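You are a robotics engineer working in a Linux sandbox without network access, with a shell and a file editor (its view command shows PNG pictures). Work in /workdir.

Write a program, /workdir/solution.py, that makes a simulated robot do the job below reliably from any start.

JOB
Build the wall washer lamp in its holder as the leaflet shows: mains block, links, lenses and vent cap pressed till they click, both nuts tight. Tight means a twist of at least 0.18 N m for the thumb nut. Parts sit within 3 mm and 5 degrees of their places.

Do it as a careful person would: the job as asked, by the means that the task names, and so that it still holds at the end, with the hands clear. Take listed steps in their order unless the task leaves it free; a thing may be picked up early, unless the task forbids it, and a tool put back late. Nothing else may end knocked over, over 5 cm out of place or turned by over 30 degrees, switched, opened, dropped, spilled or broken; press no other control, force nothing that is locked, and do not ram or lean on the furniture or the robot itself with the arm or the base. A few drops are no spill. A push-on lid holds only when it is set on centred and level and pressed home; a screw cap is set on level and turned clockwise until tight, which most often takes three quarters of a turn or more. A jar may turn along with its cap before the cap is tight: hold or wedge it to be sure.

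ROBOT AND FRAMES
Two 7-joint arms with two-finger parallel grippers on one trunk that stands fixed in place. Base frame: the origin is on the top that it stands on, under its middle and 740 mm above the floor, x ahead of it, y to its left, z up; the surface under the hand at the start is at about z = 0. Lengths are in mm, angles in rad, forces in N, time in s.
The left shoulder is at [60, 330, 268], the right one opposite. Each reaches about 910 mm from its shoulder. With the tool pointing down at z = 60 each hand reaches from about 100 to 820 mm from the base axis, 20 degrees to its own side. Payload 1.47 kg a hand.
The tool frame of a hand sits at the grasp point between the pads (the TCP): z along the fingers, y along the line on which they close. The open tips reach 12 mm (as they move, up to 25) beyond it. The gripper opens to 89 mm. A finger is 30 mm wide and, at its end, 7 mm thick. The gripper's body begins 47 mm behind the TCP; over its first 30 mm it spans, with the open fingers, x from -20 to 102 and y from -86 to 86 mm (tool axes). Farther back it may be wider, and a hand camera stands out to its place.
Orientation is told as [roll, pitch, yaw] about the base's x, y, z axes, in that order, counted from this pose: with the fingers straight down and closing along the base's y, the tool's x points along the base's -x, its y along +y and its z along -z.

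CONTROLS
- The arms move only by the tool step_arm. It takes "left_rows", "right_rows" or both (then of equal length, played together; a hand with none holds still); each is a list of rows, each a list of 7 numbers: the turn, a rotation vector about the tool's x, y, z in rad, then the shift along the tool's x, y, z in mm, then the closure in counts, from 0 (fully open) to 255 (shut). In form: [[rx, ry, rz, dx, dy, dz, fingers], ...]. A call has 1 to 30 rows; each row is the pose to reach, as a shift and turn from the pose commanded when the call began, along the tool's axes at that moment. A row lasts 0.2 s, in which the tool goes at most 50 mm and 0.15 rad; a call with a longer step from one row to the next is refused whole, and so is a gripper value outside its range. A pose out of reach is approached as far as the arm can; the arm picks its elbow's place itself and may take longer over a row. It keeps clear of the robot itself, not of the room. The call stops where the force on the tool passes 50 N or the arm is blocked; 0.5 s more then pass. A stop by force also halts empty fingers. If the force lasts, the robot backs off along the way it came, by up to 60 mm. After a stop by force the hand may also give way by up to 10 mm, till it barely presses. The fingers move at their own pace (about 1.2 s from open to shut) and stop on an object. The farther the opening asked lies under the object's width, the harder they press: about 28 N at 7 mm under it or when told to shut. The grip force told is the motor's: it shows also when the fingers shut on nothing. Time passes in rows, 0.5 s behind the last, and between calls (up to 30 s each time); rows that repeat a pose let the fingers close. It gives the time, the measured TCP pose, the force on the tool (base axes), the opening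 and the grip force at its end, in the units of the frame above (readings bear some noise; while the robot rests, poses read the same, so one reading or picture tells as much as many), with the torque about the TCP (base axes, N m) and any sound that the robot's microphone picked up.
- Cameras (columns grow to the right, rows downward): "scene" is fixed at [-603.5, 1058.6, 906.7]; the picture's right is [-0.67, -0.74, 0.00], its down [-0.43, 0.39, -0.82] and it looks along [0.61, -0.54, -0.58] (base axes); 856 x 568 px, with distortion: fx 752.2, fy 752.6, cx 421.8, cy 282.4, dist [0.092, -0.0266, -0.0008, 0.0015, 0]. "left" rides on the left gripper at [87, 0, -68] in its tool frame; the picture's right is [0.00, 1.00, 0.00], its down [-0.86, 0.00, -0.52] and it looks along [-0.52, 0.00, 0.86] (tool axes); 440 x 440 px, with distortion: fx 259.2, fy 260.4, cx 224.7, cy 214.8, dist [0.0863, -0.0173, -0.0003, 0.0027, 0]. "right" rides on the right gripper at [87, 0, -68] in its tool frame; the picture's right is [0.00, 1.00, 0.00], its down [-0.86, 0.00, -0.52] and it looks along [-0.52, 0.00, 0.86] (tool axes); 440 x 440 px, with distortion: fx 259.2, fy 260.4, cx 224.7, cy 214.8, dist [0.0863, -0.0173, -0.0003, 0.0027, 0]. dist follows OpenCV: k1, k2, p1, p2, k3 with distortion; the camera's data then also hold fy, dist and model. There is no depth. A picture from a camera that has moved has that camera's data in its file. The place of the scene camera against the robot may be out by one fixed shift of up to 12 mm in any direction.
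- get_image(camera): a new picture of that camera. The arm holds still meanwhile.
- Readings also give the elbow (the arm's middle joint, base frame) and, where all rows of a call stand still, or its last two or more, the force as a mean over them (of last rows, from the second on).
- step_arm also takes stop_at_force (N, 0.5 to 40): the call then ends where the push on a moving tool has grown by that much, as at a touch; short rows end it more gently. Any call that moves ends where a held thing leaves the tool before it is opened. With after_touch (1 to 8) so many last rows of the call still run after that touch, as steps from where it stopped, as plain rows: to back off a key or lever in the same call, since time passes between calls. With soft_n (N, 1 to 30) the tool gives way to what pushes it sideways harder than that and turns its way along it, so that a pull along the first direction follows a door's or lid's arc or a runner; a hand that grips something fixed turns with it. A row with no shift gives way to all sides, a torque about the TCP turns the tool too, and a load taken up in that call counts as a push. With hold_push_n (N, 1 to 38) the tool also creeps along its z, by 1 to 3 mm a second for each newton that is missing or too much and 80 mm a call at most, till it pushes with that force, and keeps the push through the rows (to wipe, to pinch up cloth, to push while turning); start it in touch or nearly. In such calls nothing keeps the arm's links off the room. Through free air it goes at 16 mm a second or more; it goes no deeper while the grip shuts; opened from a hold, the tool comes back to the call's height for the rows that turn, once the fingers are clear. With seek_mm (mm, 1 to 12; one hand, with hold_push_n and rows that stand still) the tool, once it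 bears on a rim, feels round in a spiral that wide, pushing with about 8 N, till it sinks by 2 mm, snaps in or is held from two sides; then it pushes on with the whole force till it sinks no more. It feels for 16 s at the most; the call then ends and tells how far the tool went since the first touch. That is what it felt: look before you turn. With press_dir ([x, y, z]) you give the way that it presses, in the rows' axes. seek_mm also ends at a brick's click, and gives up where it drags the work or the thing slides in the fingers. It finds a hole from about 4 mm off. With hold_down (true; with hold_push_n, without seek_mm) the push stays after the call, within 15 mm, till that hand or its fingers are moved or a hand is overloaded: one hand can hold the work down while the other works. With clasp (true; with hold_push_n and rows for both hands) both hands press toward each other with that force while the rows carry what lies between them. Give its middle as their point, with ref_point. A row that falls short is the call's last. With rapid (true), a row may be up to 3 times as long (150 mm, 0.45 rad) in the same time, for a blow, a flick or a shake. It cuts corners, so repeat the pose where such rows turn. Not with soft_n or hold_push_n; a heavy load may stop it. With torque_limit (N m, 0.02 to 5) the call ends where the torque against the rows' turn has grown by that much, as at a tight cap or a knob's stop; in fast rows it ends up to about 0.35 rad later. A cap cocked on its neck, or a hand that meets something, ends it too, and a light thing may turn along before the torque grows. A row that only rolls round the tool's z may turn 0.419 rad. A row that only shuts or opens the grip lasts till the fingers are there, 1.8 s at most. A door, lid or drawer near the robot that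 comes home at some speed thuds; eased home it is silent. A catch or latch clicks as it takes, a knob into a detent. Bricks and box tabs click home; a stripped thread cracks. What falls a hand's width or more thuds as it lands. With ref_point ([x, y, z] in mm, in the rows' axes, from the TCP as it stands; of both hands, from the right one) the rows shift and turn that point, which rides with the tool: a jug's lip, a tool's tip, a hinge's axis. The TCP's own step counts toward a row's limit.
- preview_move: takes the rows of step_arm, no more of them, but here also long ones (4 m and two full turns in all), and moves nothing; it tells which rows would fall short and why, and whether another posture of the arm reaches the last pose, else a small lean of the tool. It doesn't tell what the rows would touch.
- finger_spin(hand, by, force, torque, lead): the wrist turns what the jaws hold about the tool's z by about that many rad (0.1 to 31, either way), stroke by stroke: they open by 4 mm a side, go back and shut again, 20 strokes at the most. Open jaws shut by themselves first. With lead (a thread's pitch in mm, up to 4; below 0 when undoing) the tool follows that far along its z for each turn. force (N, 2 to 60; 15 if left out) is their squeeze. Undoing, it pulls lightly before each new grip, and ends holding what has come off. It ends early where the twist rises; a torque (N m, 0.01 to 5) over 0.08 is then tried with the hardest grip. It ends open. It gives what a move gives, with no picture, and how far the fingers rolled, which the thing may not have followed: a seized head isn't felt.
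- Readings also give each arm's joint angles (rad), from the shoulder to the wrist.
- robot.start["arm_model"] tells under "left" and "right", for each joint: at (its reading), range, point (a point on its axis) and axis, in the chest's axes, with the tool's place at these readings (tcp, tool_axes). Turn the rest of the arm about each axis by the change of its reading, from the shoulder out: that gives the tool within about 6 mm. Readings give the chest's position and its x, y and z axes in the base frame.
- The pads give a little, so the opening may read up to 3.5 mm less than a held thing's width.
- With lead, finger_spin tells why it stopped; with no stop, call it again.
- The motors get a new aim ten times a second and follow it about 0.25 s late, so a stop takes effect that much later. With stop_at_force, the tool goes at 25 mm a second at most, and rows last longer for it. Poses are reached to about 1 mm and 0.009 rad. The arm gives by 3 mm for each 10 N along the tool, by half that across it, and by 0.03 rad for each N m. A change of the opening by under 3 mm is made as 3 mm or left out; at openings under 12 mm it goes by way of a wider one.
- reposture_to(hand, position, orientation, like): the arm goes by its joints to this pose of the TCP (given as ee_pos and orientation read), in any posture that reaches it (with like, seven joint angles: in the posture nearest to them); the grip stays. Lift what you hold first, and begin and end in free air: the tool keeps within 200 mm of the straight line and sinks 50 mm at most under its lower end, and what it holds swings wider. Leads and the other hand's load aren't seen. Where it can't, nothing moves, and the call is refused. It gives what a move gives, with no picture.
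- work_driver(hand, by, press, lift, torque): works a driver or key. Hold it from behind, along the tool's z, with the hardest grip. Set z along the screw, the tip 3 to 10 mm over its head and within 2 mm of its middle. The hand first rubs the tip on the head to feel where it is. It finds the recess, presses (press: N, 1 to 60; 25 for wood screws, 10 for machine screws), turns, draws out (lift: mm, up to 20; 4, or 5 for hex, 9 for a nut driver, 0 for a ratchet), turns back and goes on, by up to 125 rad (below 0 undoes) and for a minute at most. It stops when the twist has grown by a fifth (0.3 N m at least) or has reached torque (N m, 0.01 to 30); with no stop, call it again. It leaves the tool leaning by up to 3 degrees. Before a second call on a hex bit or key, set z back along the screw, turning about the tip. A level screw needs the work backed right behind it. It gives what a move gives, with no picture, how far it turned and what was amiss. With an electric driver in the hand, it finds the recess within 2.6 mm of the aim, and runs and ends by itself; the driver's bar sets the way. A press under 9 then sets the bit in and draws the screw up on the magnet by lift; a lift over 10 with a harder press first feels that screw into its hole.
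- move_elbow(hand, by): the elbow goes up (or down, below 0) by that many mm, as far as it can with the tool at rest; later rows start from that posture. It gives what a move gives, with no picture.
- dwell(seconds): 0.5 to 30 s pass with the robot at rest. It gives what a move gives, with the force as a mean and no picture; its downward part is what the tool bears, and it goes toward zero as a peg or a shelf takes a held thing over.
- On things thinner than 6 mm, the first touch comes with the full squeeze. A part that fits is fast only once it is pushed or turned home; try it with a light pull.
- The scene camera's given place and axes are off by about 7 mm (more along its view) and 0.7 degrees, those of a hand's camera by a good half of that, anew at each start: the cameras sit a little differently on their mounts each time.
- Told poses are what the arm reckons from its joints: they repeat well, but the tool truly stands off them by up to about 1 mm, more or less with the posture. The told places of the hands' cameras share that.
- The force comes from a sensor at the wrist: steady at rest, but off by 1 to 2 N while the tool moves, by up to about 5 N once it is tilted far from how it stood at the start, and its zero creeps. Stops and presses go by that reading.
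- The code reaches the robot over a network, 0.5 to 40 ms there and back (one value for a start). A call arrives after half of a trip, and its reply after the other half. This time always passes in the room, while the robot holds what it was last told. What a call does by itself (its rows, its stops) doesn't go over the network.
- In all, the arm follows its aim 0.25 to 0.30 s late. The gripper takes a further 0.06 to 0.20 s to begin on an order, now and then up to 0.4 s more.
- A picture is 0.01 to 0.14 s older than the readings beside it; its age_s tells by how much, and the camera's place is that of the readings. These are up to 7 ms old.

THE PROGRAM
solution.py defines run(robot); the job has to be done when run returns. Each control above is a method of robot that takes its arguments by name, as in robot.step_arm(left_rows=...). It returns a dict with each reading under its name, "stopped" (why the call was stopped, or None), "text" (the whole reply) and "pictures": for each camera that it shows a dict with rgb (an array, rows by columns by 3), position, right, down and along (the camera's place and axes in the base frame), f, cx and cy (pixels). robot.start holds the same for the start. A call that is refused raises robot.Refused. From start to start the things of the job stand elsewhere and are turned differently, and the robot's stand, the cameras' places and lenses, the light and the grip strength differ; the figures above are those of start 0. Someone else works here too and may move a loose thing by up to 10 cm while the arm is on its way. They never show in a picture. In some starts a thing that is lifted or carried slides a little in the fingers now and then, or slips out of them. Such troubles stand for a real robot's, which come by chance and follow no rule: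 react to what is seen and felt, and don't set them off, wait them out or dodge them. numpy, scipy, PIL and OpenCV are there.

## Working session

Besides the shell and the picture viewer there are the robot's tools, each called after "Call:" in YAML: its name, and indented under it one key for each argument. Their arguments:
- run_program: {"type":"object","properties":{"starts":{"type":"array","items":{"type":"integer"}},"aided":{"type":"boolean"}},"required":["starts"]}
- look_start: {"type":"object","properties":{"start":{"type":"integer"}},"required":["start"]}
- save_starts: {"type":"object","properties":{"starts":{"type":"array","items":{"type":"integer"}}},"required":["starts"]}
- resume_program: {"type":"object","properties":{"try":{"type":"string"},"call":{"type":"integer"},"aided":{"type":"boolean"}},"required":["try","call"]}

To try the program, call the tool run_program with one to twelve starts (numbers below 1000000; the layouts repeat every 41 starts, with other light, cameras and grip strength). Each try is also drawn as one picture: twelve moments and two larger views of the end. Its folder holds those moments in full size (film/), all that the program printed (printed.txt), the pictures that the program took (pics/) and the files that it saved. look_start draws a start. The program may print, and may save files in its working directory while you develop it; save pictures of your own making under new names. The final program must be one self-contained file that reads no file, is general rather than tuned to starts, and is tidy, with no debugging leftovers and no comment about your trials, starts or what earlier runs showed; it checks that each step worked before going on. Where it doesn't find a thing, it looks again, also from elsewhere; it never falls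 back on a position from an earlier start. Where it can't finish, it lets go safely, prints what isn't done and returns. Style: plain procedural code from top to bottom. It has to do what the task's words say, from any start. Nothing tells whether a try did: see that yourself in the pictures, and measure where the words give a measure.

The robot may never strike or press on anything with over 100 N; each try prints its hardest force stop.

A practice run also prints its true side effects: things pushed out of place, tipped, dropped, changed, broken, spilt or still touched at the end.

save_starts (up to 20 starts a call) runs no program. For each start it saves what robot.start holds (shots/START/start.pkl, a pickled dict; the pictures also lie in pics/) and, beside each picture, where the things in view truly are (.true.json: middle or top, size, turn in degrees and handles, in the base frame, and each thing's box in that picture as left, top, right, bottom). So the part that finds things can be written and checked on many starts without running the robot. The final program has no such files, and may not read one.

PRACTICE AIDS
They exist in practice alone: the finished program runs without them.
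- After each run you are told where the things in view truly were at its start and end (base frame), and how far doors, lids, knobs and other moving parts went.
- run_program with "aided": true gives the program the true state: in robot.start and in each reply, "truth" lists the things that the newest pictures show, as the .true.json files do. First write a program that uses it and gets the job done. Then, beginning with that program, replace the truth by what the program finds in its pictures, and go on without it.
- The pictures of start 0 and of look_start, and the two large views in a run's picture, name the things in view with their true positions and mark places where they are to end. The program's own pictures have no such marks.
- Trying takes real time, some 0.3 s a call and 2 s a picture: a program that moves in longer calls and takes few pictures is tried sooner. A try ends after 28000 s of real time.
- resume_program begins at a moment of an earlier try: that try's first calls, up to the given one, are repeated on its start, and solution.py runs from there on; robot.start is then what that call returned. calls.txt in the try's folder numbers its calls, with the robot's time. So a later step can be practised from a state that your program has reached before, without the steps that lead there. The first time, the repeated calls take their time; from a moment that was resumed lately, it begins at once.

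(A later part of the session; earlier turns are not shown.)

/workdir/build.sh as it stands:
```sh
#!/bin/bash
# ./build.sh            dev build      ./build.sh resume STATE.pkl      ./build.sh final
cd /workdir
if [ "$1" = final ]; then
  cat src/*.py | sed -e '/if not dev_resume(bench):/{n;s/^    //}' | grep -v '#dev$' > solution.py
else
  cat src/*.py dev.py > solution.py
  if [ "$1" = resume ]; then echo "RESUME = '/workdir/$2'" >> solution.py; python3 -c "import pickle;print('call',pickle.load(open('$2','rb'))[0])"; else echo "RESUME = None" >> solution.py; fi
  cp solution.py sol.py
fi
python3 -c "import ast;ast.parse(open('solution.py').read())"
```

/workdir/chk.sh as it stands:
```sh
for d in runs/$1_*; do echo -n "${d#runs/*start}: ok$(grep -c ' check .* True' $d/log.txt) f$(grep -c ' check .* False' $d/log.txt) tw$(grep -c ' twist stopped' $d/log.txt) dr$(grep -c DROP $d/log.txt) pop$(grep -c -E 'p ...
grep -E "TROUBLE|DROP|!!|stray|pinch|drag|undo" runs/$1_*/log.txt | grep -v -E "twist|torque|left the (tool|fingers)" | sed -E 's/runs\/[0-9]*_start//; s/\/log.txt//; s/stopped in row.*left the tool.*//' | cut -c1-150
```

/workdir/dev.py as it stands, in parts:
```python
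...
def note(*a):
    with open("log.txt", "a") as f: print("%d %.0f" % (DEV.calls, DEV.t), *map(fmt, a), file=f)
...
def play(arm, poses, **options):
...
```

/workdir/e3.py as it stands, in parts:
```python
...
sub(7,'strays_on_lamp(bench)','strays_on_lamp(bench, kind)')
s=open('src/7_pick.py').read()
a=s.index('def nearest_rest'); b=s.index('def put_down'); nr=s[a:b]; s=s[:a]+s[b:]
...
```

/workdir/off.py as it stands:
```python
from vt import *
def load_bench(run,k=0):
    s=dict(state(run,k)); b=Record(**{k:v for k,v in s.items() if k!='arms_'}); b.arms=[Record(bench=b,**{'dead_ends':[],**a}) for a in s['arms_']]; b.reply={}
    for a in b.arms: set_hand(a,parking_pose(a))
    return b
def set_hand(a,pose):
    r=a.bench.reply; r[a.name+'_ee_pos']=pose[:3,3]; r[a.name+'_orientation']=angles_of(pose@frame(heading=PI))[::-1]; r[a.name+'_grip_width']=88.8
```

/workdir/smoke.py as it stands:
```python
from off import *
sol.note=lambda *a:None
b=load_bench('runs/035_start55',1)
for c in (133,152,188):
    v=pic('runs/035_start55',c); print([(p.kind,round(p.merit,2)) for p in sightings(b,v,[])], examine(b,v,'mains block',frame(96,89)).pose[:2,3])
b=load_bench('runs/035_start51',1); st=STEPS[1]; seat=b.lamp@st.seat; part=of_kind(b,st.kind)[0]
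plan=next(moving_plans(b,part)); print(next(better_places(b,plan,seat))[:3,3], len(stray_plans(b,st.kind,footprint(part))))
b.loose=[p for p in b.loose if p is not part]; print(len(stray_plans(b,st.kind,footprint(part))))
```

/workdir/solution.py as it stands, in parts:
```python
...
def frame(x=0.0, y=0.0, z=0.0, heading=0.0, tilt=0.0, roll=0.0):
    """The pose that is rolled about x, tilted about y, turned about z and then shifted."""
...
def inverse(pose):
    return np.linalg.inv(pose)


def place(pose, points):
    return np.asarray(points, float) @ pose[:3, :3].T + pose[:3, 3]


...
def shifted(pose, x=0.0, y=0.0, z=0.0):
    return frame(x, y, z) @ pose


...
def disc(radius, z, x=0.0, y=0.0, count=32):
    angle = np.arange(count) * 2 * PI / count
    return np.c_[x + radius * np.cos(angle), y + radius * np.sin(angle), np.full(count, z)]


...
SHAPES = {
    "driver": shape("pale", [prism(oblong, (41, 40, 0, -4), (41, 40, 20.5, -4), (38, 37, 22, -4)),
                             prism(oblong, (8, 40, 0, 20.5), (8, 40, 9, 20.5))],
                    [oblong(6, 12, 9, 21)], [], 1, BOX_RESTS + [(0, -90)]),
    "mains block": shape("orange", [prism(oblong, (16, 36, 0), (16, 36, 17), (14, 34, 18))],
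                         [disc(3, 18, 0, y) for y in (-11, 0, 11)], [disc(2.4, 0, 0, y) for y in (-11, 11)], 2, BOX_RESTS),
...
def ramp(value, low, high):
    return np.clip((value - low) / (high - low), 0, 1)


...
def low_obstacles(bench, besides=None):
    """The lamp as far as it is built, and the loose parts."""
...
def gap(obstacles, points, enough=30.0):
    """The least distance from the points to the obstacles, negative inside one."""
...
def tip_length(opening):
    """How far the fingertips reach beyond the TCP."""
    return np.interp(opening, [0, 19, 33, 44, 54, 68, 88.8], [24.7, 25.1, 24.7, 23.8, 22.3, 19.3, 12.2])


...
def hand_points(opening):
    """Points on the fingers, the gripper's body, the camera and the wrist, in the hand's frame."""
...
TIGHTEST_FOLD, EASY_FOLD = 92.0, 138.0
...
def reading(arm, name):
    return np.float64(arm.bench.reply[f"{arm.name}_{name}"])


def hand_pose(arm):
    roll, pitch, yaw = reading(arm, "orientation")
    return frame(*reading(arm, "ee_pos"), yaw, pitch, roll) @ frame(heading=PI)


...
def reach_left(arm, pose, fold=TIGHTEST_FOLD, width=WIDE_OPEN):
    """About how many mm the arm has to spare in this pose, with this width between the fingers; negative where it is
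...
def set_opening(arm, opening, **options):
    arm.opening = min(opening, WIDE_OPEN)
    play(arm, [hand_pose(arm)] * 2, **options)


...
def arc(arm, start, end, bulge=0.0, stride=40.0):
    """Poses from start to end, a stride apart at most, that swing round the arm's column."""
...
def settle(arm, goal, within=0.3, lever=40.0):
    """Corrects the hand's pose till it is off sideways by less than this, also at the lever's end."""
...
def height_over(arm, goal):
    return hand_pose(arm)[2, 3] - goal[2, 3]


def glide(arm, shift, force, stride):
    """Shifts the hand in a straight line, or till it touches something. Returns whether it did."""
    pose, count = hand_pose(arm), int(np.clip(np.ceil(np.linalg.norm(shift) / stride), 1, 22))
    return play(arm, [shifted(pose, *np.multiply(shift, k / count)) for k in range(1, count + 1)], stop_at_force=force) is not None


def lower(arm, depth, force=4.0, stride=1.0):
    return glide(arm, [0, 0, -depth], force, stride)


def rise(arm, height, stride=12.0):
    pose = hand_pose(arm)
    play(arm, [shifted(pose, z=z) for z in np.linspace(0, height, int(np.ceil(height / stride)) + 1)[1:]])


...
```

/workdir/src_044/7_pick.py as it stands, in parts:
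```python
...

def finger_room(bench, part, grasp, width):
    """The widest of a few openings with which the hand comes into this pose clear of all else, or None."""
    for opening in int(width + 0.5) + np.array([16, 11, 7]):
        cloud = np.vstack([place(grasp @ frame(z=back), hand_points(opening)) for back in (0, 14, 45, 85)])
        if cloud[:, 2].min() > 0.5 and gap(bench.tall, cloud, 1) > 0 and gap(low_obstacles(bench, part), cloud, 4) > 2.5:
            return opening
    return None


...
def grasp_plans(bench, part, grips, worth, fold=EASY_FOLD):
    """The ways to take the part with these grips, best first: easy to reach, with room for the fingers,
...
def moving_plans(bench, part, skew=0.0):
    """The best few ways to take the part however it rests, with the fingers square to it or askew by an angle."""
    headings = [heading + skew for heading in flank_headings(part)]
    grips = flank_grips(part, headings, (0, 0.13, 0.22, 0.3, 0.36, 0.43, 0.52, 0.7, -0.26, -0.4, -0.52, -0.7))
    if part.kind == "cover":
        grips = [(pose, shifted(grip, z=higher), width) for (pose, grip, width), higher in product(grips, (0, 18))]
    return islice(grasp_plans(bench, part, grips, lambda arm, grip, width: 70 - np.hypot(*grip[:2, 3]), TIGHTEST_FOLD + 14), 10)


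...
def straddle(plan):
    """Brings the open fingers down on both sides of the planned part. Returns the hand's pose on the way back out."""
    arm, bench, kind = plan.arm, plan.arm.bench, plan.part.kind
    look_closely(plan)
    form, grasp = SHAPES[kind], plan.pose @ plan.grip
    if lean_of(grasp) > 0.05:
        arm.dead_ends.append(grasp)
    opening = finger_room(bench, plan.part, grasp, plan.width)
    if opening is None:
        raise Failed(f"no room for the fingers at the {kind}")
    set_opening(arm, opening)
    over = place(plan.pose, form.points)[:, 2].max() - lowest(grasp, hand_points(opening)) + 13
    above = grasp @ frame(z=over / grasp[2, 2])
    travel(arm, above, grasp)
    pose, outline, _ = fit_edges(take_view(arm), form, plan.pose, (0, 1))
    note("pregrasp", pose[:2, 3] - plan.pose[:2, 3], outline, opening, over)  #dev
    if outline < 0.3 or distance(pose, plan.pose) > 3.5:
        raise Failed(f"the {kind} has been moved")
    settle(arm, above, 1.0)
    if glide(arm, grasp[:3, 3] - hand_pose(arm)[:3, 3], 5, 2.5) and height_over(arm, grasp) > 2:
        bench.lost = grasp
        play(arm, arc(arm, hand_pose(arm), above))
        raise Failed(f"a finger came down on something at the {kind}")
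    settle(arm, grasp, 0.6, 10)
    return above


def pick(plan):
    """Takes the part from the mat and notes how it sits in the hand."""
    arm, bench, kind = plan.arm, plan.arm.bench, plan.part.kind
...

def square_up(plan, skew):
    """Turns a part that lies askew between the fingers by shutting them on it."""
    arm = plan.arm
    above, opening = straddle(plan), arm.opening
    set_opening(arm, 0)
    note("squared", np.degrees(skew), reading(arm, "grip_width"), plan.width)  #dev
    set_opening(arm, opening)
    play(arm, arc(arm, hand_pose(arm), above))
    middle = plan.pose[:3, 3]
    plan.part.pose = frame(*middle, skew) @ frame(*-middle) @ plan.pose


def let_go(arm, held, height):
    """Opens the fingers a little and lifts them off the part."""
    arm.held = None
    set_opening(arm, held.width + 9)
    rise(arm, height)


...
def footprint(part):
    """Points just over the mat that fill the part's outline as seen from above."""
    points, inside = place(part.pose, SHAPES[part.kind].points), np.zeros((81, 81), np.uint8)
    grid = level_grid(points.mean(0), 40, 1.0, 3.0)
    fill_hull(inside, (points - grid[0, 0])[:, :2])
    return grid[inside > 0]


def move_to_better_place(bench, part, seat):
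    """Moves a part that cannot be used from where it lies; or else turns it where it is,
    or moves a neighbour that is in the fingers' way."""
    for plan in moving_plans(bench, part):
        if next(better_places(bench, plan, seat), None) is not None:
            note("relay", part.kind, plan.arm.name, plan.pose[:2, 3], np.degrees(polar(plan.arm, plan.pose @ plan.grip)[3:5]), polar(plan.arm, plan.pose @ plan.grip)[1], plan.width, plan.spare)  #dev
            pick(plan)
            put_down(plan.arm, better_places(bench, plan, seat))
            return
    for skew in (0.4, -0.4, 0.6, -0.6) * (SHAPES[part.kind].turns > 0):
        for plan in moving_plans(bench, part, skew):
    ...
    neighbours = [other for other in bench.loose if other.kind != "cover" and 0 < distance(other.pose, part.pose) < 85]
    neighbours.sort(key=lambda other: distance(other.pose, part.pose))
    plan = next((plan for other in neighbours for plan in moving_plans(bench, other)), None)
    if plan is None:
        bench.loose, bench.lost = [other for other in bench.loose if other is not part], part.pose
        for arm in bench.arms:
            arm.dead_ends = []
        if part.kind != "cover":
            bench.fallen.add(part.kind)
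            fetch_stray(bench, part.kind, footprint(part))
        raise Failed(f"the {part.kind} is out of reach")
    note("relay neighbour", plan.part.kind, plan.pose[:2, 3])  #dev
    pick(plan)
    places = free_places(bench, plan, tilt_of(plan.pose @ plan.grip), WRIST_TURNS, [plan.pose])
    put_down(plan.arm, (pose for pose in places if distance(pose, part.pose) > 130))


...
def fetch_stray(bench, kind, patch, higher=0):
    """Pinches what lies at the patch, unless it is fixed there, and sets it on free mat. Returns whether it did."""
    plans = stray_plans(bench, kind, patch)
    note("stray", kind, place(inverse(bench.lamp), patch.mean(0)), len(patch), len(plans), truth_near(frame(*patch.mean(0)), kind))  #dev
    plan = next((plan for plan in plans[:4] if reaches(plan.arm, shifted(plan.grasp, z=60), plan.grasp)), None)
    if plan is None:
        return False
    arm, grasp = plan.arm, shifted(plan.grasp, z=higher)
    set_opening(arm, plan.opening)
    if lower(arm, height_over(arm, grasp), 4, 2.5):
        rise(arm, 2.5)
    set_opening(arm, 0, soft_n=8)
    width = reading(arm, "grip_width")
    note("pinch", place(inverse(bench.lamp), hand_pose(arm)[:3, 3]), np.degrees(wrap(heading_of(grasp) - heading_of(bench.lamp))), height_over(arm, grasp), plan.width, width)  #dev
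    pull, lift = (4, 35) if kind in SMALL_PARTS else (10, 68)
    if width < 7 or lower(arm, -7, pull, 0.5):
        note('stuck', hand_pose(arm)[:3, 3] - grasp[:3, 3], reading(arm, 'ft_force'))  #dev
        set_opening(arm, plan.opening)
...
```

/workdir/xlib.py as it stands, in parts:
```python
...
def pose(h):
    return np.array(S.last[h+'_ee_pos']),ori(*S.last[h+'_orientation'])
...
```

```bash
cd /workdir && cat ed.py && python3 - <<'E'
from ed import *
s=open('src/7_pick.py').read()
def rep(a,b):
    global s
    assert s.count(a)==1,(s.count(a),a)
    s=s.replace(a,b)
rep('''def finger_room(bench, part, grasp, width):''','''def bite(part, grip, width):
    """How well the part reaches in between the pads, past the fingertips' ends (0 to 1)."""
    return ramp(place(inverse(grip), SHAPES[part.kind].points)[:, 2].max() + tip_length(width), 0, 8)


def finger_room(bench, part, grasp, width):''')
rep('''    return islice(grasp_plans(bench, part, grips, lambda arm, grip, width: 70 - np.hypot(*grip[:2, 3]), TIGHTEST_FOLD + 14), 10)
''','''
    def worth(arm, grip, width):
        return (70 - np.hypot(*grip[:2, 3])) * bite(part, grip, width) ** 3

    return islice(grasp_plans(bench, part, grips, worth, TIGHTEST_FOLD + 14), 10)
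''')
rep('''    """Brings the open fingers down on both sides of the planned part. Returns the hand's pose on the way back out."""''',
'''    """Brings the open fingers down on both sides of the planned part, right down to the mat where they would
    catch little of it. Returns the hand's pose on the way back out."""''')
rep('''    settle(arm, grasp, 0.6, 10)
    return above
''','''    settle(arm, grasp, 0.6, 10)
    if bite(plan.part, plan.grip, plan.width) < 0.9 and lower(arm, 4, 3, 0.7):
        note("mat", bite(plan.part, plan.grip, plan.width), height_over(arm, grasp), reading(arm, "ft_force"))  #dev
        rise(arm, 1)
    return above
''')
a=s.index('def square_up'); b=s.index('def let_go')
s=s[:a]+'''def draw_out(plan, skew):
    """Shuts the fingers on a part that lies askew between them, which may turn it square,
    and draws it along the mat to where it is easier to reach."""
    arm, bench = plan.arm, plan.arm.bench
    above, opening = straddle(plan), arm.opening
    set_opening(arm, 0)
    grasp, squared = hand_pose(arm), reading(arm, "grip_width") < plan.width - 2
    cloud = np.vstack([place(grasp, hand_points(opening)), place(plan.pose, SHAPES[plan.part.kind].points)])
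    shifts = [shift for shift in disc(30, 0, count=12) if gap(bench.tall, cloud + shift, 1) > 0
              and gap(low_obstacles(bench, plan.part), np.vstack([cloud + shift / 2, cloud + shift]), 6) > 5]
    glide(arm, max([np.zeros(3)] + shifts, key=lambda shift: reach_left(arm, shifted(grasp, *shift), width=opening)), 8, 3)
    middle, moved = plan.pose[:3, 3], (hand_pose(arm) - grasp)[:2, 3]
    note("drawn", np.degrees(skew), reading(arm, "grip_width"), plan.width, moved)  #dev
    set_opening(arm, opening)
    play(arm, arc(arm, hand_pose(arm), shifted(above, *moved)))
    plan.part.pose = shifted(frame(*middle, skew * squared) @ frame(*-middle) @ plan.pose, *moved)


'''+s[b:]
rep('square_up(plan, skew)','draw_out(plan, skew)')
rep('''or else turns it where it is,
    or moves''','''or else draws it out with a grip that is askew,
    or moves''')
rep('''            bench.fallen.add(part.kind)
            fetch_stray(bench, part.kind, footprint(part))''','''            fetch_stray(bench, part.kind, footprint(part))''')
rep('''    arm, grasp = plan.arm, shifted(plan.grasp, z=higher)
''','''    arm, grasp = plan.arm, shifted(plan.grasp, z=higher)
    bench.fallen.add(kind)
''')
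open('src/7_pick.py','w').write(s)
E
./build.sh resume runs/044_start240/state_07.pkl; python3 lint.py solution.py | grep -v -E "shadows .* (x|y|colour)$" | head -5; cat gst.py | head -30; tail -25 dev.py
```

```text
def sub(f,a,b,n=1):
    f='src/'+[x for x in __import__('os').listdir('src') if x.startswith(str(f))][0]
    s=open(f).read(); assert s.count(a)>=1,(f,a); open(f,'w').write(s.replace(a,b) if n==0 else s.replace(a,b,n))
def redef(f,name,new):
    import re
    f='src/'+[x for x in __import__('os').listdir('src') if x.startswith(str(f))][0]
    s=open(f).read(); a=s.index('\ndef %s('%name)+1
    m=re.search(r'\n\n\n',s[a:]); b=a+m.start()+1 if m else len(s)
    new=new.strip('\n')
    open(f,'w').write(s[:a]+new+'\n'+s[b:] if new else s[:a]+s[b+2:] if m else s[:a-2])
call 428
unused ['glob', 'os']
long lines [1077, 1241, 1285, 1617, 1623, 1645, 1686, 1697, 1843, 1914, 1929, 2080, 2114, 2126, 2129]
import glob,re,sys,collections,numpy as np
G=collections.defaultdict(list)
for f in sorted(sum((glob.glob('runs/%s*/log.txt'%a) for a in sys.argv[1:]),[])):
    g=[];n=0;slide=0
    for l in open(f):
        w=l.split()
        if len(w)<3: continue
        if w[2]=='==': g=[];n=0;slide=0
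        if w[2]=='gauge':
            m=re.search(r'gauge (.*?) (-?[\d.]+) \[(.*?)\]',l); g.append((m[1].split()[-1],float(m[2]),np.array(m[3].split(),float)[:2],int(w[0])))
        if w[2]=='poke' and w[4]=='4': n+=1
        if w[2]=='slide': slide=float(w[-1])
        if w[2]=='check' or 'go into its seat' in l:
            kind=w[3] if w[2]=='check' else w[4]
            for x in g: G[x[0]+'/'+(kind if kind not in('red','green','blue') else 'module')].append((x[1],n,slide,f[5:-8],x[3],x[2]))
            g=[]
for k,R in G.items():
    m=np.array([r[0] for r in R]); n=np.array([r[1] for r in R])
    print(k,len(R),'merit',np.percentile(m,[0,5,25,50]).round(2),'first try %.0f%%'%(100*(n==1).mean()),'>4:',[(r[3].replace('start',''),r[4],r[0],r[1],r[2]) for r in R if r[1]>4 and abs(r[2])<2][:7])
def pick(plan):
    if DEV.rng is None: DEV.rng = np.random.RandomState(int(abs(plan.arm.mount[0]) * 1e6) % 100000 + getattr(DEV, "seed", 0))
    kind = plan.part.kind; n = len(plan.arm.bench.built)
    ok = (DEV.drop_kinds is None or kind in DEV.drop_kinds) and len(DEV.dropped) < DEV.drop_max and n not in DEV.dropped and plan.fold == EASY_FOLD and is_upright(plan.part)
    DEV.plan_drop = None
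    if ok and DEV.rng.rand() < DEV.drop_p:
        DEV.plan_drop = ("lamp", DEV.rng.uniform(*getattr(DEV, 'lamp_v', (8, 65)))) if DEV.rng.rand() < DEV.drop_lamp else ("row", DEV.rng.randint(0, 12))
    _pick(plan)
def play(arm, poses, **options):
    if DEV.plan_drop and arm.held and not options:
        for k, pose in enumerate(poses):
            how, value = DEV.plan_drop
            u, v, z = place(inverse(arm.bench.lamp), (pose @ arm.held.in_hand)[:3, 3])
            if z < 50: continue
            if how == "row": DEV.plan_drop = (how, value - 1)
            if (how == "row" and value <= 0) or (how == "lamp" and abs(v) < value and abs(u + 43) < 180):
                DEV.plan_drop = None; DEV.dropped.append(len(arm.bench.built))
                first = max(k - 18, 0)
                if first: _play(arm, poses[:first])
                rows = rows_to(arm, (poses + [poses[-1]] * 2)[first:k + 2]); R = rows[arm.name + "_rows"]
                for r in R[k - first:]: r[6] = int(max(255 * (1 - (arm.held.width + 14) / WIDE_OPEN), 0))
                arm.bench.reply = arm.bench.robot.step_arm(**rows)
                note("DELIBERATE", how, arm.held.kind, np.array([u, v, z]))
                return _play(arm, [hand_pose(arm)] * 2 + [hand_pose(arm)] * 2)
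    return _play(arm, poses, **options)
```

Call:
resume_program:
  try: "044_start240"
  call: 428

```text
start 240: the program ran to its end; ended at 1784 s after 558 calls; force stops 0; side effects: none; picture: runs/045_start240/film.png
truly, at the start (base frame, mm): led driver middle [402.0, 430.0, 11.0], turned 127.0 degrees; led module middle [262.0, 308.0, 7.0], turned -146.0 degrees; reflector middle [420.0, -227.0, 10.0], turned 19.0 degrees; led module middle [424.0, 542.0, 7.0], turned 3.0 degrees; reflector middle [113.0, 56.0, 10.0], turned -92.0 degrees; led module middle [180.0, 368.0, 7.0], turned 28.0 degrees; reflector middle [375.0, -127.0, 10.0], turned -1.0 degrees; lamp cover middle [385.0, 76.0, 26.0], turned 85.0 degrees; mains block middle [420.0, 347.0, 9.0], turned -125.0 degrees; bridge link middle [107.0, 226.0, 7.0], turned -111.0 degrees; collimator lens middle [119.0, -133.0, 8.0], turned 160.0 degrees; bridge link middle [272.0, 482.0, 7.0], turned 99.0 degrees; collimator lens middle [14.0, -157.0, 8.0], turned 126.0 degrees; collimator lens middle [382.0, -351.0, 8.0], turned -14.0 degrees; thumb nut middle [193.0, -364.0, 9.0], turned -172.0 degrees; thumb nut middle [95.0, 4.0, 9.0], turned 72.0 degrees
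truly, at the end (base frame, mm): lamp cover middle [235.0, 56.0, 49.0], turned -90.0 degrees; collimator lens middle [234.0, 71.0, 57.0], turned 154.0 degrees; collimator lens middle [235.0, -54.0, 57.0], turned 12.0 degrees; collimator lens middle [234.0, 9.0, 57.0], turned 76.0 degrees; thumb nut middle [235.0, -97.0, 75.0], turned -173.0 degrees; thumb nut middle [235.0, 199.0, 75.0], turned -41.0 degrees; vent cap middle [235.0, 142.0, 74.0], turned -145.0 degrees
The lamp is built.
```

```bash
cd /workdir && head -24 runs/045_start240/log.txt | cut -c1-170; bash chk.sh 045; grep -E "relay|mat|TROUBLE" runs/044_start2[0-3]*/log.txt | grep -E "relay" | sed -E 's/runs\/044_start//; s/\/log.txt//' | awk '{print}' | cut -c1-120 | head -40; grep -B3 -A3 "no room" runs/044_start205/log.txt | cut -c1-150
```

```text
428 0 resumed
432 654 checkpoint 7 real 203
432 654 relay link left [173.21 498.51] [33.41 12.61] 202.46 20.00 57.81
435 661 straighten right [-2.79  1.13  2.34  2.16 -0.74  1.86  0.83]
440 668 looked link [173.21 498.51] () (0.20)
440 668 TROUBLE the link is not where it was
443 672 search link 1 1 ()
446 676 search link 1 1 ()
446 676 relay link left [ 62.06 411.53] [-29.3   20.63] 102.58 16.00 3.93
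446 676 straighten left [-0.63 -1.65 -0.51  3.06 -0.82  1.27  0.62]
452 686 looked link [ 62.06 411.53] (([ 64.02 407.77] 0.00 0.98 )) (0.98)
452 686 TROUBLE the link lies otherwise than it seemed
452 686 relay skew link left [ 64.02 407.77] [-2.41 20.63] 95.40 24.50 4.41
455 689 looked link [ 64.02 407.77] (([ 63.95 407.99] 0.00 0.97 )) (0.97)
460 700 pregrasp [0.94 2.24] 0.91 40 24.74
463 707 drawn 34.38 24.30 24.50 [ 0.  29.6]
465 709 relay link left [ 63.95 437.59] [-33.84  24.64] 119.63 16.00 25.36
465 709 straighten left [-0.45 -1.43 -1.35  2.97 -1.06  1.71  0.86]
472 720 looked link [ 63.95 437.59] (([ 63.5  437.94] 0.00 0.99 )) (0.99)
477 728 pregrasp [0.22 1.82] 1.00 32 25.22
479 732 gripped 16.00 23.10 [-0.14 -0.43  0.26] 
485 744 put [0.1  0.4  2.09] [ 0.   24.64] [-1.52  0.    0.25  2.68 -0.01  0.89  0.  ]
487 746 == plan link left [125.65 546.26] 33
492 754 gauge post 0.92 [-1.64 -0.24  0.  ] 
240: ok11 f0 tw2 dr0 pop0 | 
440 668 TROUBLE the link is not where it was
452 686 TROUBLE the link lies otherwise than it seemed
205:253 398 relay blue module left [195.99 424.96] [-39.96  24.64] 165.65 42.00 50.07
205:604 922 relay lens right [  85.1 -217.3] [-9.35 24.64] 122.47 38.00 38.88
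205:668 1021 relay lens right [ 580.05 -213.29] [54.67  7.45] 534.25 38.00 58.77
210:80 128 relay driver left [121.88 521.31] [46.32 17.19] 199.40 40.00 53.84
210:487 734 relay link left [ 97.12 458.52] [ 5.99 29.79] 132.45 16.00 51.07
210:611 923 relay reflector left [159.94 221.22] [ 2.37 24.64] 147.65 38.00 54.66
215:116 191 relay mains block left [444.62 500.  ] [101.12   0.  ] 420.42 16.00 57.65
215:127 209 relay mains block left [444.28 500.37] [101.33   0.  ] 420.26 16.00 57.62
215:414 636 relay link left [124.98 484.74] [43.42 24.64] 167.97 16.00 49.64
215:539 825 relay reflector left [118.   204.28] [-2.23 24.64] 138.35 38.00 52.45
215:688 1055 relay lens left [  74.77 -223.03] [ -1.54 -29.79] 544.63 38.00 29.82
220:79 126 relay driver left [218.09 258.54] [15.33 20.63] 171.72 49.00 55.53
220:139 222 relay driver left [209.02 241.27] [19.09 20.63] 171.70 49.00 55.07
220:326 503 relay blue module left [ 37.48 234.51] [ 6.99 24.64] 116.75 42.00 34.39
220:337 521 relay blue module left [ 37.55 238.45] [ 8.66 24.64] 103.94 42.00 13.93
220:479 733 relay link left [176.08 328.42] [-17.45  29.79] 130.37 20.00 43.00
220:583 888 relay reflector right [ 196.8  -289.27] [-38.67  29.79] 144.02 38.00 46.46
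220:638 972 relay reflector right [  74.38 -192.22] [ 5.96 24.64] 138.46 38.00 51.85
220:849 1283 relay nut right [   8.33 -200.39] [45.2  29.79] 140.91 25.40 43.36
220:912 1532 relay nut right [ 200.63 -387.62] [-0.22 24.64] 152.18 25.40 54.92
225:447 684 relay reflector right [ 163.78 -492.95] [-9.8  12.61] 196.91 38.00 61.10
225:574 880 relay lens right [ 157.95 -269.71] [13.4  24.64] 114.96 38.00 27.00
230:81 132 relay driver right [111.08  27.94] [-47.51   0.  ] 363.62 49.00 64.20
230:255 408 relay blue module left [221.65 291.96] [ 8.79 20.63] 164.22 50.00 56.33
230:548 843 relay reflector right [ 126.96 -478.69] [-1.74 20.63] 161.77 38.00 57.19
230:674 1038 relay lens right [ 154.8 -231.9] [-0.95 24.64] 136.29 38.00 51.00
230:779 1203 relay nut right [ 184.04 -456.77] [ 0.65 17.19] 175.09 25.40 59.42
230:871 1482 relay nut right [ 188.69 -393.66] [ 3.85 24.64] 143.82 25.40 54.48
235:78 123 relay driver left [227.51 411.85] [21.78 17.19] 183.74 49.00 56.84
235:183 290 relay red module right [145.18 -34.76] [-90.57   0.  ] 307.28 50.00 58.93
235:279 418 relay green module left [528.04 281.37] [65.58  7.45] 470.68 42.00 57.44
235:735 1060 relay lens right [ 220.3  -410.19] [ 4.13 17.19] 176.71 38.00 58.99
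235:969 1691 relay vent cap left [ 215.32 -229.81] [-37.99 -22.92] 581.23 22.00 51.36
564 865 straighten left [-0.62 -0.6  -0.39  2.24 -0.21  1.46  0.23]
571 875 gauge reflector 0.78 [0.39 2.2  0.  ] 
575 881 looked lens [ 579.91 -212.75] (([ 580.05 -213.29] 0.00 1.00 )) (1.00)
575 881 TROUBLE no room for the fingers at the lens
575 881 == plan lens right [364.37 -65.74] 64
579 886 gauge reflector 0.78 [0.47 2.3  0.  ] 
582 890 looked lens [364.37 -65.74] (([364.55 -65.06] 0.00 1.00 )) (1.00)
```

```bash
cd /workdir && ./build.sh && python3 smoke.py 2>&1 | tail -1; grep -n "DEV.drop_p" dev.py | head -3
```

```text
38
70:DEV.drop_p, DEV.drop_lamp, DEV.drop_kinds, DEV.drop_max = 0.0, 0.5, None, 99
78:    if ok and DEV.rng.rand() < DEV.drop_p:
```

Call:
run_program:
  starts: [267,268,269,272,273,278,279,280,281,282,284,285]

```text
start 267: the program ran to its end; ended at 1519 s after 820 calls; force stops 0; side effects: none; picture: runs/046_start267/film.png
truly, at the start (base frame, mm): led driver middle [184.0, 445.0, 11.0], turned 139.0 degrees; led module middle [172.0, 534.0, 7.0], turned -46.0 degrees; reflector middle [599.0, -195.0, 10.0], turned 91.0 degrees; led module middle [382.0, 334.0, 7.0], turned 40.0 degrees; reflector middle [426.0, -428.0, 10.0], turned -144.0 degrees; led module middle [350.0, 550.0, 7.0], turned -73.0 degrees; reflector middle [87.0, 123.0, 10.0], turned -65.0 degrees; lamp cover middle [438.0, 100.0, 26.0], turned -85.0 degrees; mains block middle [231.0, 373.0, 9.0], turned 107.0 degrees; bridge link middle [186.0, 103.0, 7.0], turned -129.0 degrees; collimator lens middle [249.0, -255.0, 8.0], turned -3.0 degrees; bridge link middle [317.0, 344.0, 7.0], turned -90.0 degrees; collimator lens middle [314.0,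 -339.0, 8.0], turned -77.0 degrees; bridge link middle [471.0, 381.0, 7.0], turned 172.0 degrees; collimator lens middle [306.0, -203.0, 8.0], turned -92.0 degrees; thumb nut middle [389.0, -101.0, 9.0], turned 49.0 degrees
truly, at the end (base frame, mm): lamp cover middle [284.0, 106.0, 49.0], turned -90.0 degrees; collimator lens middle [285.0, -5.0, 57.0], turned -26.0 degrees; collimator lens middle [285.0, 58.0, 57.0], turned 13.0 degrees; collimator lens middle [284.0, 120.0, 57.0], turned -24.0 degrees; thumb nut middle [285.0, 249.0, 75.0], turned -17.0 degrees; thumb nut middle [284.0, -47.0, 75.0], turned -141.0 degrees; vent cap middle [285.0, 192.0, 74.0], turned -121.0 degrees
The lamp is built.

start 268: the program ran to its end; ended at 1496 s after 805 calls; force stops 0; side effects: none; picture: runs/046_start268/film.png
truly, at the start (base frame, mm): led driver middle [187.0, 168.0, 11.0], turned -11.0 degrees; led module middle [269.0, 132.0, 7.0], turned -72.0 degrees; reflector middle [449.0, -491.0, 10.0], turned 2.0 degrees; led module middle [609.0, 111.0, 7.0], turned 134.0 degrees; reflector middle [353.0, -385.0, 10.0], turned 116.0 degrees; led module middle [460.0, 64.0, 7.0], turned 159.0 degrees; reflector middle [356.0, -574.0, 10.0], turned 132.0 degrees; lamp cover middle [437.0, -164.0, 26.0], turned 86.0 degrees; bridge link middle [619.0, 188.0, 7.0], turned 133.0 degrees; bridge link middle [352.0, 250.0, 7.0], turned -154.0 degrees; collimator lens middle [252.0, -408.0, 8.0], turned -174.0 degrees; collimator lens middle [321.0, -479.0, 8.0], turned 87.0 degrees; thumb nut middle [139.0, -245.0, 9.0], turned 15.0 degrees; thumb nut middle [501.0, -445.0, 9.0], turned -151.0 degrees; vent cap middle [503.0, -396.0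, 8.0], turned 106.0 degrees; leaflet middle [637.0, -205.0, 133.0], turned -89.0 degrees
truly, at the end (base frame, mm): lamp cover middle [285.0, -97.0, 49.0], turned -90.0 degrees; collimator lens middle [286.0, -144.0, 57.0], turned -150.0 degrees; collimator lens middle [286.0, -206.0, 57.0], turned -62.0 degrees; collimator lens middle [286.0, -83.0, 57.0], turned -160.0 degrees; thumb nut middle [285.0, -249.0, 75.0], turned 40.0 degrees; thumb nut middle [285.0, 47.0, 75.0], turned -83.0 degrees; vent cap middle [285.0, -11.0, 74.0], turned -118.0 degrees
The lamp is built.

start 269: the program ran to its end; ended at 1662 s after 933 calls; force stops 0; side effects: none; picture: runs/046_start269/film.png
truly, at the start (base frame, mm): led driver middle [352.0, 422.0, 11.0], turned -165.0 degrees; led module middle [332.0, 588.0, 7.0], turned 174.0 degrees; reflector middle [162.0, 137.0, 10.0], turned 9.0 degrees; led module middle [252.0, 647.0, 7.0], turned -114.0 degrees; reflector middle [184.0, 68.0, 10.0], turned -99.0 degrees; reflector middle [211.0, -15.0, 10.0], turned 148.0 degrees; lamp cover middle [449.0, 268.0, 26.0], turned -93.0 degrees; mains block middle [314.0, 500.0, 9.0], turned -152.0 degrees; bridge link middle [202.0, 363.0, 7.0], turned -174.0 degrees; collimator lens middle [288.0, -246.0, 8.0], turned -88.0 degrees; bridge link middle [507.0, 571.0, 7.0], turned 155.0 degrees; collimator lens middle [561.0, -97.0, 8.0], turned -6.0 degrees; bridge link middle [206.0, 412.0, 7.0], turned 102.0 degrees; collimator lens middle [71.0, -67.0, 8.0], turned -111.0 degrees; thumb nut middle [345.0, -235.0, 9.0], turned -177.0 degrees; thumb nut middle [330.0, -100.0, 9.0], turned -55.0 degrees
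truly, at the end (base frame, mm): lamp cover middle [284.0, 205.0, 49.0], turned -90.0 degrees; collimator lens middle [286.0, 158.0, 57.0], turned -111.0 degrees; collimator lens middle [286.0, 219.0, 57.0], turned -8.0 degrees; collimator lens middle [286.0, 96.0, 57.0], turned -155.0 degrees; thumb nut middle [285.0, 53.0, 75.0], turned 137.0 degrees; thumb nut middle [284.0, 349.0, 75.0], turned 77.0 degrees; vent cap middle [284.0, 291.0, 74.0], turned -95.0 degrees
The lamp is built.

start 272: the program ran to its end; ended at 1588 s after 863 calls; force stops 0; side effects: none; picture: runs/046_start272/film.png
truly, at the start (base frame, mm): led driver middle [289.0, 735.0, 11.0], turned 35.0 degrees; led module middle [486.0, 598.0, 7.0], turned 151.0 degrees; led module middle [135.0, 498.0, 7.0], turned 46.0 degrees; led module middle [251.0, 493.0, 7.0], turned -36.0 degrees; reflector middle [333.0, -263.0, 10.0], turned -38.0 degrees; lamp cover middle [417.0, 126.0, 26.0], turned -97.0 degrees; mains block middle [411.0, 436.0, 9.0], turned -103.0 degrees; bridge link middle [430.0, 682.0, 7.0], turned -113.0 degrees; collimator lens middle [523.0, 12.0, 8.0], turned 115.0 degrees; bridge link middle [357.0, 491.0, 7.0], turned -140.0 degrees; collimator lens middle [94.0, -109.0, 8.0], turned -157.0 degrees; bridge link middle [384.0, 551.0, 7.0], turned 4.0 degrees; collimator lens middle [311.0, -182.0, 8.0], turned 6.0 degrees; thumb nut middle [351.0, -105.0, 9.0], turned 152.0 degrees; thumb nut middle [503.0, -286.0, 9.0], turned -24.0 degrees; vent cap middle [376.0, -204.0, 8.0], turned -49.0 degrees
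truly, at the end (base frame, mm): lamp cover middle [284.0, 205.0, 49.0], turned -90.0 degrees; collimator lens middle [284.0, 157.0, 57.0], turned 70.0 degrees; collimator lens middle [285.0, 219.0, 57.0], turned -157.0 degrees; collimator lens middle [284.0, 94.0, 57.0], turned -16.0 degrees; thumb nut middle [284.0, 348.0, 75.0], turned -73.0 degrees; thumb nut middle [285.0, 52.0, 75.0], turned -5.0 degrees; vent cap middle [284.0, 291.0, 74.0], turned -71.0 degrees
The lamp is built.

start 273: the program ran to its end; ended at 1682 s after 916 calls; force stops 0; side effects: none; picture: runs/046_start273/film.png
truly, at the start (base frame, mm): led driver middle [220.0, 602.0, 11.0], turned 110.0 degrees; led module middle [447.0, 315.0, 7.0], turned -172.0 degrees; reflector middle [17.0, -231.0, 10.0], turned -2.0 degrees; led module middle [514.0, 487.0, 7.0], turned 176.0 degrees; reflector middle [401.0, -288.0, 10.0], turned 30.0 degrees; led module middle [146.0, 151.0, 7.0], turned -7.0 degrees; reflector middle [279.0, -143.0, 10.0], turned 5.0 degrees; lamp cover middle [352.0, 261.0, 26.0], turned -82.0 degrees; mains block middle [137.0, 248.0, 9.0], turned -86.0 degrees; bridge link middle [85.0, 200.0, 7.0], turned -174.0 degrees; collimator lens middle [99.0, 35.0, 8.0], turned -86.0 degrees; bridge link middle [449.0, 589.0, 7.0], turned -110.0 degrees; collimator lens middle [522.0, -274.0, 8.0], turned -10.0 degrees; collimator lens middle [150.0, -43.0, 8.0], turned 112.0 degrees; thumb nut middle [365.0, 28.0, 9.0], turned -33.0 degrees; thumb nut middle [272.0, -335.0, 9.0], turned 38.0 degrees
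truly, at the end (base frame, mm): lamp cover middle [235.0, 154.0, 49.0], turned -90.0 degrees; collimator lens middle [234.0, 168.0, 57.0], turned 162.0 degrees; collimator lens middle [234.0, 46.0, 57.0], turned 12.0 degrees; collimator lens middle [235.0, 106.0, 57.0], turned 46.0 degrees; thumb nut middle [234.0, 298.0, 75.0], turned -100.0 degrees; thumb nut middle [234.0, 2.0, 75.0], turned -9.0 degrees; vent cap middle [235.0, 240.0, 74.0], turned -123.0 degrees
The lamp is built.

start 278: the program ran to its end; ended at 1642 s after 856 calls; force stops 0; side effects: none; picture: runs/046_start278/film.png
truly, at the start (base frame, mm): led driver middle [121.0, 113.0, 11.0], turned 131.0 degrees; led module middle [218.0, 560.0, 7.0], turned 74.0 degrees; reflector middle [226.0, -208.0, 10.0], turned -2.0 degrees; led module middle [155.0, 262.0, 7.0], turned -32.0 degrees; reflector middle [379.0, -405.0, 10.0], turned -151.0 degrees; led module middle [333.0, 459.0, 7.0], turned 138.0 degrees; reflector middle [245.0, -131.0, 10.0], turned -17.0 degrees; lamp cover middle [423.0, 87.0, 26.0], turned -91.0 degrees; mains block middle [151.0, 522.0, 9.0], turned 32.0 degrees; bridge link middle [270.0, 576.0, 7.0], turned 90.0 degrees; collimator lens middle [281.0, -342.0, 8.0], turned 46.0 degrees; bridge link middle [456.0, 468.0, 7.0], turned 53.0 degrees; collimator lens middle [93.0, 21.0, 8.0], turned 73.0 degrees; bridge link middle [489.0, 530.0, 7.0], turned -175.0 degrees; collimator lens middle [137.0, -251.0, 8.0], turned 149.0 degrees; thumb nut middle [341.0, -220.0, 9.0], turned 32.0 degrees
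truly, at the end (base frame, mm): lamp cover middle [284.0, 105.0, 49.0], turned -90.0 degrees; collimator lens middle [286.0, 58.0, 57.0], turned 135.0 degrees; collimator lens middle [286.0, 119.0, 57.0], turned -16.0 degrees; collimator lens middle [286.0, -5.0, 57.0], turned 150.0 degrees; thumb nut middle [284.0, 248.0, 75.0], turned -17.0 degrees; thumb nut middle [285.0, -48.0, 75.0], turned 95.0 degrees; vent cap middle [284.0, 191.0, 74.0], turned -16.0 degrees
The lamp is built.

start 279: the program ran to its end; ended at 1586 s after 906 calls; force stops 0; side effects: none; picture: runs/046_start279/film.png
truly, at the start (base frame, mm): led driver middle [331.0, 214.0, 11.0], turned -134.0 degrees; led module middle [421.0, 370.0, 7.0], turned 108.0 degrees; reflector middle [167.0, -98.0, 10.0], turned 51.0 degrees; led module middle [298.0, 448.0, 7.0], turned 68.0 degrees; reflector middle [403.0, -251.0, 10.0], turned 173.0 degrees; led module middle [545.0, 221.0, 7.0], turned -49.0 degrees; reflector middle [241.0, -298.0, 10.0], turned 71.0 degrees; lamp cover middle [434.0, 34.0, 26.0], turned -89.0 degrees; bridge link middle [409.0, 262.0, 7.0], turned 141.0 degrees; collimator lens middle [223.0, -229.0, 8.0], turned -31.0 degrees; bridge link middle [172.0, 363.0, 7.0], turned -26.0 degrees; collimator lens middle [339.0, -282.0, 8.0], turned -123.0 degrees; bridge link middle [225.0, 301.0, 7.0], turned -57.0 degrees; collimator lens middle [92.0, -418.0, 8.0], turned -154.0 degrees; thumb nut middle [288.0, -450.0, 9.0], turned 80.0 degrees; thumb nut middle [493.0, -204.0, 9.0], turned 63.0 degrees
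truly, at the end (base frame, mm): lamp cover middle [285.0, 3.0, 49.0], turned -90.0 degrees; collimator lens middle [285.0, 18.0, 57.0], turned -53.0 degrees; collimator lens middle [285.0, -45.0, 57.0], turned -32.0 degrees; collimator lens middle [286.0, -106.0, 57.0], turned -87.0 degrees
The lamp is built.

start 280: the program ran to its end; ended at 1668 s after 950 calls; force stops 0; side effects: none; picture: runs/046_start280/film.png
truly, at the start (base frame, mm): led driver middle [204.0, 451.0, 11.0], turned -16.0 degrees; led module middle [368.0, 324.0, 7.0], turned -31.0 degrees; reflector middle [109.0, -206.0, 10.0], turned 22.0 degrees; led module middle [165.0, 277.0, 7.0], turned -139.0 degrees; reflector middle [184.0, -200.0, 10.0], turned 56.0 degrees; led module middle [103.0, 41.0, 7.0], turned -172.0 degrees; reflector middle [269.0, -262.0, 10.0], turned -73.0 degrees; lamp cover middle [376.0, 63.0, 26.0], turned 78.0 degrees; mains block middle [507.0, 388.0, 9.0], turned -78.0 degrees; bridge link middle [295.0, 571.0, 7.0], turned 30.0 degrees; collimator lens middle [148.0, -284.0, 8.0], turned 178.0 degrees; bridge link middle [183.0, 369.0, 7.0], turned 156.0 degrees; collimator lens middle [123.0, -36.0, 8.0], turned -63.0 degrees; bridge link middle [472.0, 280.0, 7.0], turned -152.0 degrees; collimator lens middle [457.0, -375.0, 8.0], turned 100.0 degrees; thumb nut middle [307.0, -186.0, 9.0], turned -166.0 degrees
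truly, at the end (base frame, mm): lamp cover middle [235.0, 55.0, 49.0], turned -90.0 degrees; collimator lens middle [235.0, -55.0, 57.0], turned 133.0 degrees; collimator lens middle [235.0, 7.0, 57.0], turned 27.0 degrees; collimator lens middle [235.0, 70.0, 57.0], turned -169.0 degrees; thumb nut middle [234.0, 198.0, 75.0], turned 149.0 degrees; thumb nut middle [234.0, -98.0, 75.0], turned -90.0 degrees; vent cap middle [235.0, 141.0, 74.0], turned -72.0 degrees
The lamp is built.

start 281: the program ran to its end; ended at 2126 s after 1212 calls; force stops 0; side effects: none; picture: runs/046_start281/film.png
truly, at the start (base frame, mm): led driver middle [402.0, 430.0, 11.0], turned 127.0 degrees; led module middle [262.0, 308.0, 7.0], turned -146.0 degrees; reflector middle [420.0, -227.0, 10.0], turned 19.0 degrees; led module middle [424.0, 542.0, 7.0], turned 3.0 degrees; reflector middle [113.0, 56.0, 10.0], turned -92.0 degrees; led module middle [180.0, 368.0, 7.0], turned 28.0 degrees; reflector middle [375.0, -127.0, 10.0], turned -1.0 degrees; lamp cover middle [385.0, 76.0, 26.0], turned 85.0 degrees; mains block middle [420.0, 347.0, 9.0], turned -125.0 degrees; bridge link middle [107.0, 226.0, 7.0], turned -111.0 degrees; collimator lens middle [119.0, -133.0, 8.0], turned 160.0 degrees; bridge link middle [272.0, 482.0, 7.0], turned 99.0 degrees; collimator lens middle [14.0, -157.0, 8.0], turned 126.0 degrees; collimator lens middle [382.0, -351.0, 8.0], turned -14.0 degrees; thumb nut middle [193.0, -364.0, 9.0], turned -172.0 degrees; thumb nut middle [95.0, 4.0, 9.0], turned 72.0 degrees
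truly, at the end (base frame, mm): lamp cover middle [235.0, 54.0, 49.0], turned -90.0 degrees; collimator lens middle [237.0, 70.0, 57.0], turned 160.0 degrees; collimator lens middle [236.0, -54.0, 57.0], turned 13.0 degrees; collimator lens middle [237.0, 7.0, 57.0], turned 74.0 degrees; thumb nut middle [235.0, -98.0, 75.0], turned 167.0 degrees; thumb nut middle [236.0, 198.0, 75.0], turned -38.0 degrees; vent cap middle [235.0, 140.0, 74.0], turned -146.0 degrees
The lamp is built.

start 282: the program ran to its end; ended at 1807 s after 1019 calls; force stops 0; side effects: none; picture: runs/046_start282/film.png
truly, at the start (base frame, mm): led driver middle [299.0, 371.0, 11.0], turned -87.0 degrees; led module middle [267.0, 292.0, 7.0], turned -89.0 degrees; reflector middle [179.0, -88.0, 10.0], turned -15.0 degrees; led module middle [347.0, 215.0, 7.0], turned -155.0 degrees; reflector middle [138.0, -226.0, 10.0], turned -143.0 degrees; led module middle [447.0, 238.0, 7.0], turned -41.0 degrees; reflector middle [429.0, -205.0, 10.0], turned -11.0 degrees; lamp cover middle [425.0, 4.0, 26.0], turned -97.0 degrees; mains block middle [185.0, 212.0, 9.0], turned 100.0 degrees; bridge link middle [283.0, 546.0, 7.0], turned 112.0 degrees; collimator lens middle [346.0, -539.0, 8.0], turned 107.0 degrees; bridge link middle [271.0, 426.0, 7.0], turned 25.0 degrees; collimator lens middle [241.0, -329.0, 8.0], turned -80.0 degrees; bridge link middle [550.0, 356.0, 7.0], turned -14.0 degrees; collimator lens middle [87.0, -74.0, 8.0], turned -172.0 degrees; thumb nut middle [364.0, -207.0, 9.0], turned 87.0 degrees
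truly, at the end (base frame, mm): lamp cover middle [285.0, 3.0, 49.0], turned -90.0 degrees; collimator lens middle [284.0, 19.0, 57.0], turned -117.0 degrees; collimator lens middle [285.0, -107.0, 57.0], turned -101.0 degrees; collimator lens middle [285.0, -43.0, 57.0], turned 167.0 degrees; thumb nut middle [284.0, 147.0, 75.0], turned 42.0 degrees; thumb nut middle [285.0, -149.0, 75.0], turned -103.0 degrees; vent cap middle [285.0, 89.0, 74.0], turned -173.0 degrees
The lamp is built.

start 284: the program ran to its end; ended at 1615 s after 890 calls; force stops 0; side effects: none; picture: runs/046_start284/film.png
truly, at the start (base frame, mm): led driver middle [172.0, 224.0, 11.0], turned -97.0 degrees; led module middle [149.0, 557.0, 7.0], turned 165.0 degrees; reflector middle [346.0, -339.0, 10.0], turned 124.0 degrees; led module middle [411.0, 352.0, 7.0], turned -94.0 degrees; reflector middle [148.0, -112.0, 10.0], turned -168.0 degrees; led module middle [341.0, 502.0, 7.0], turned 109.0 degrees; reflector middle [98.0, 96.0, 10.0], turned -66.0 degrees; lamp cover middle [429.0, 96.0, 26.0], turned -81.0 degrees; mains block middle [426.0, 460.0, 9.0], turned 68.0 degrees; bridge link middle [584.0, 389.0, 7.0], turned -52.0 degrees; collimator lens middle [256.0, -275.0, 8.0], turned 20.0 degrees; bridge link middle [293.0, 427.0, 7.0], turned -177.0 degrees; collimator lens middle [155.0, -181.0, 8.0], turned -87.0 degrees; bridge link middle [221.0, 403.0, 7.0], turned -166.0 degrees; collimator lens middle [322.0, -159.0, 8.0], turned 3.0 degrees; thumb nut middle [171.0, -53.0, 9.0], turned -103.0 degrees
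truly, at the end (base frame, mm): lamp cover middle [285.0, 105.0, 49.0], turned -90.0 degrees; collimator lens middle [285.0, 58.0, 57.0], turned -3.0 degrees; collimator lens middle [284.0, -5.0, 57.0], turned -87.0 degrees; collimator lens middle [285.0, 121.0, 57.0], turned 69.0 degrees; thumb nut middle [284.0, -48.0, 75.0], turned -151.0 degrees; thumb nut middle [285.0, 248.0, 75.0], turned 81.0 degrees; vent cap middle [285.0, 191.0, 74.0], turned -9.0 degrees
The lamp is built.

start 285: the program ran to its end; ended at 1863 s after 1050 calls; force stops 0; side effects: none; picture: runs/046_start285/film.png
truly, at the start (base frame, mm): led driver middle [419.0, 340.0, 11.0], turned -170.0 degrees; led module middle [112.0, 167.0, 7.0], turned -127.0 degrees; reflector middle [409.0, -202.0, 10.0], turned -144.0 degrees; led module middle [378.0, 419.0, 7.0], turned 75.0 degrees; reflector middle [371.0, -309.0, 10.0], turned -56.0 degrees; led module middle [288.0, 468.0, 7.0], turned 70.0 degrees; reflector middle [525.0, -371.0, 10.0], turned 19.0 degrees; lamp cover middle [415.0, 9.0, 26.0], turned 82.0 degrees; mains block middle [179.0, 358.0, 9.0], turned 82.0 degrees; bridge link middle [224.0, 318.0, 7.0], turned -157.0 degrees; collimator lens middle [106.0, -158.0, 8.0], turned -54.0 degrees; bridge link middle [176.0, 125.0, 7.0], turned -135.0 degrees; collimator lens middle [143.0, 43.0, 8.0], turned 175.0 degrees; bridge link middle [579.0, 298.0, 7.0], turned -153.0 degrees; collimator lens middle [129.0, -87.0, 8.0], turned -30.0 degrees; thumb nut middle [253.0, -394.0, 9.0], turned 155.0 degrees
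truly, at the end (base frame, mm): lamp cover middle [286.0, 55.0, 49.0], turned -90.0 degrees; collimator lens middle [285.0, -56.0, 57.0], turned -54.0 degrees; collimator lens middle [286.0, 8.0, 57.0], turned -165.0 degrees; collimator lens middle [286.0, 69.0, 57.0], turned -30.0 degrees; thumb nut middle [285.0, -98.0, 75.0], turned -116.0 degrees; thumb nut middle [286.0, 198.0, 75.0], turned 93.0 degrees; vent cap middle [286.0, 141.0, 74.0], turned -5.0 degrees
The lamp is built.
```

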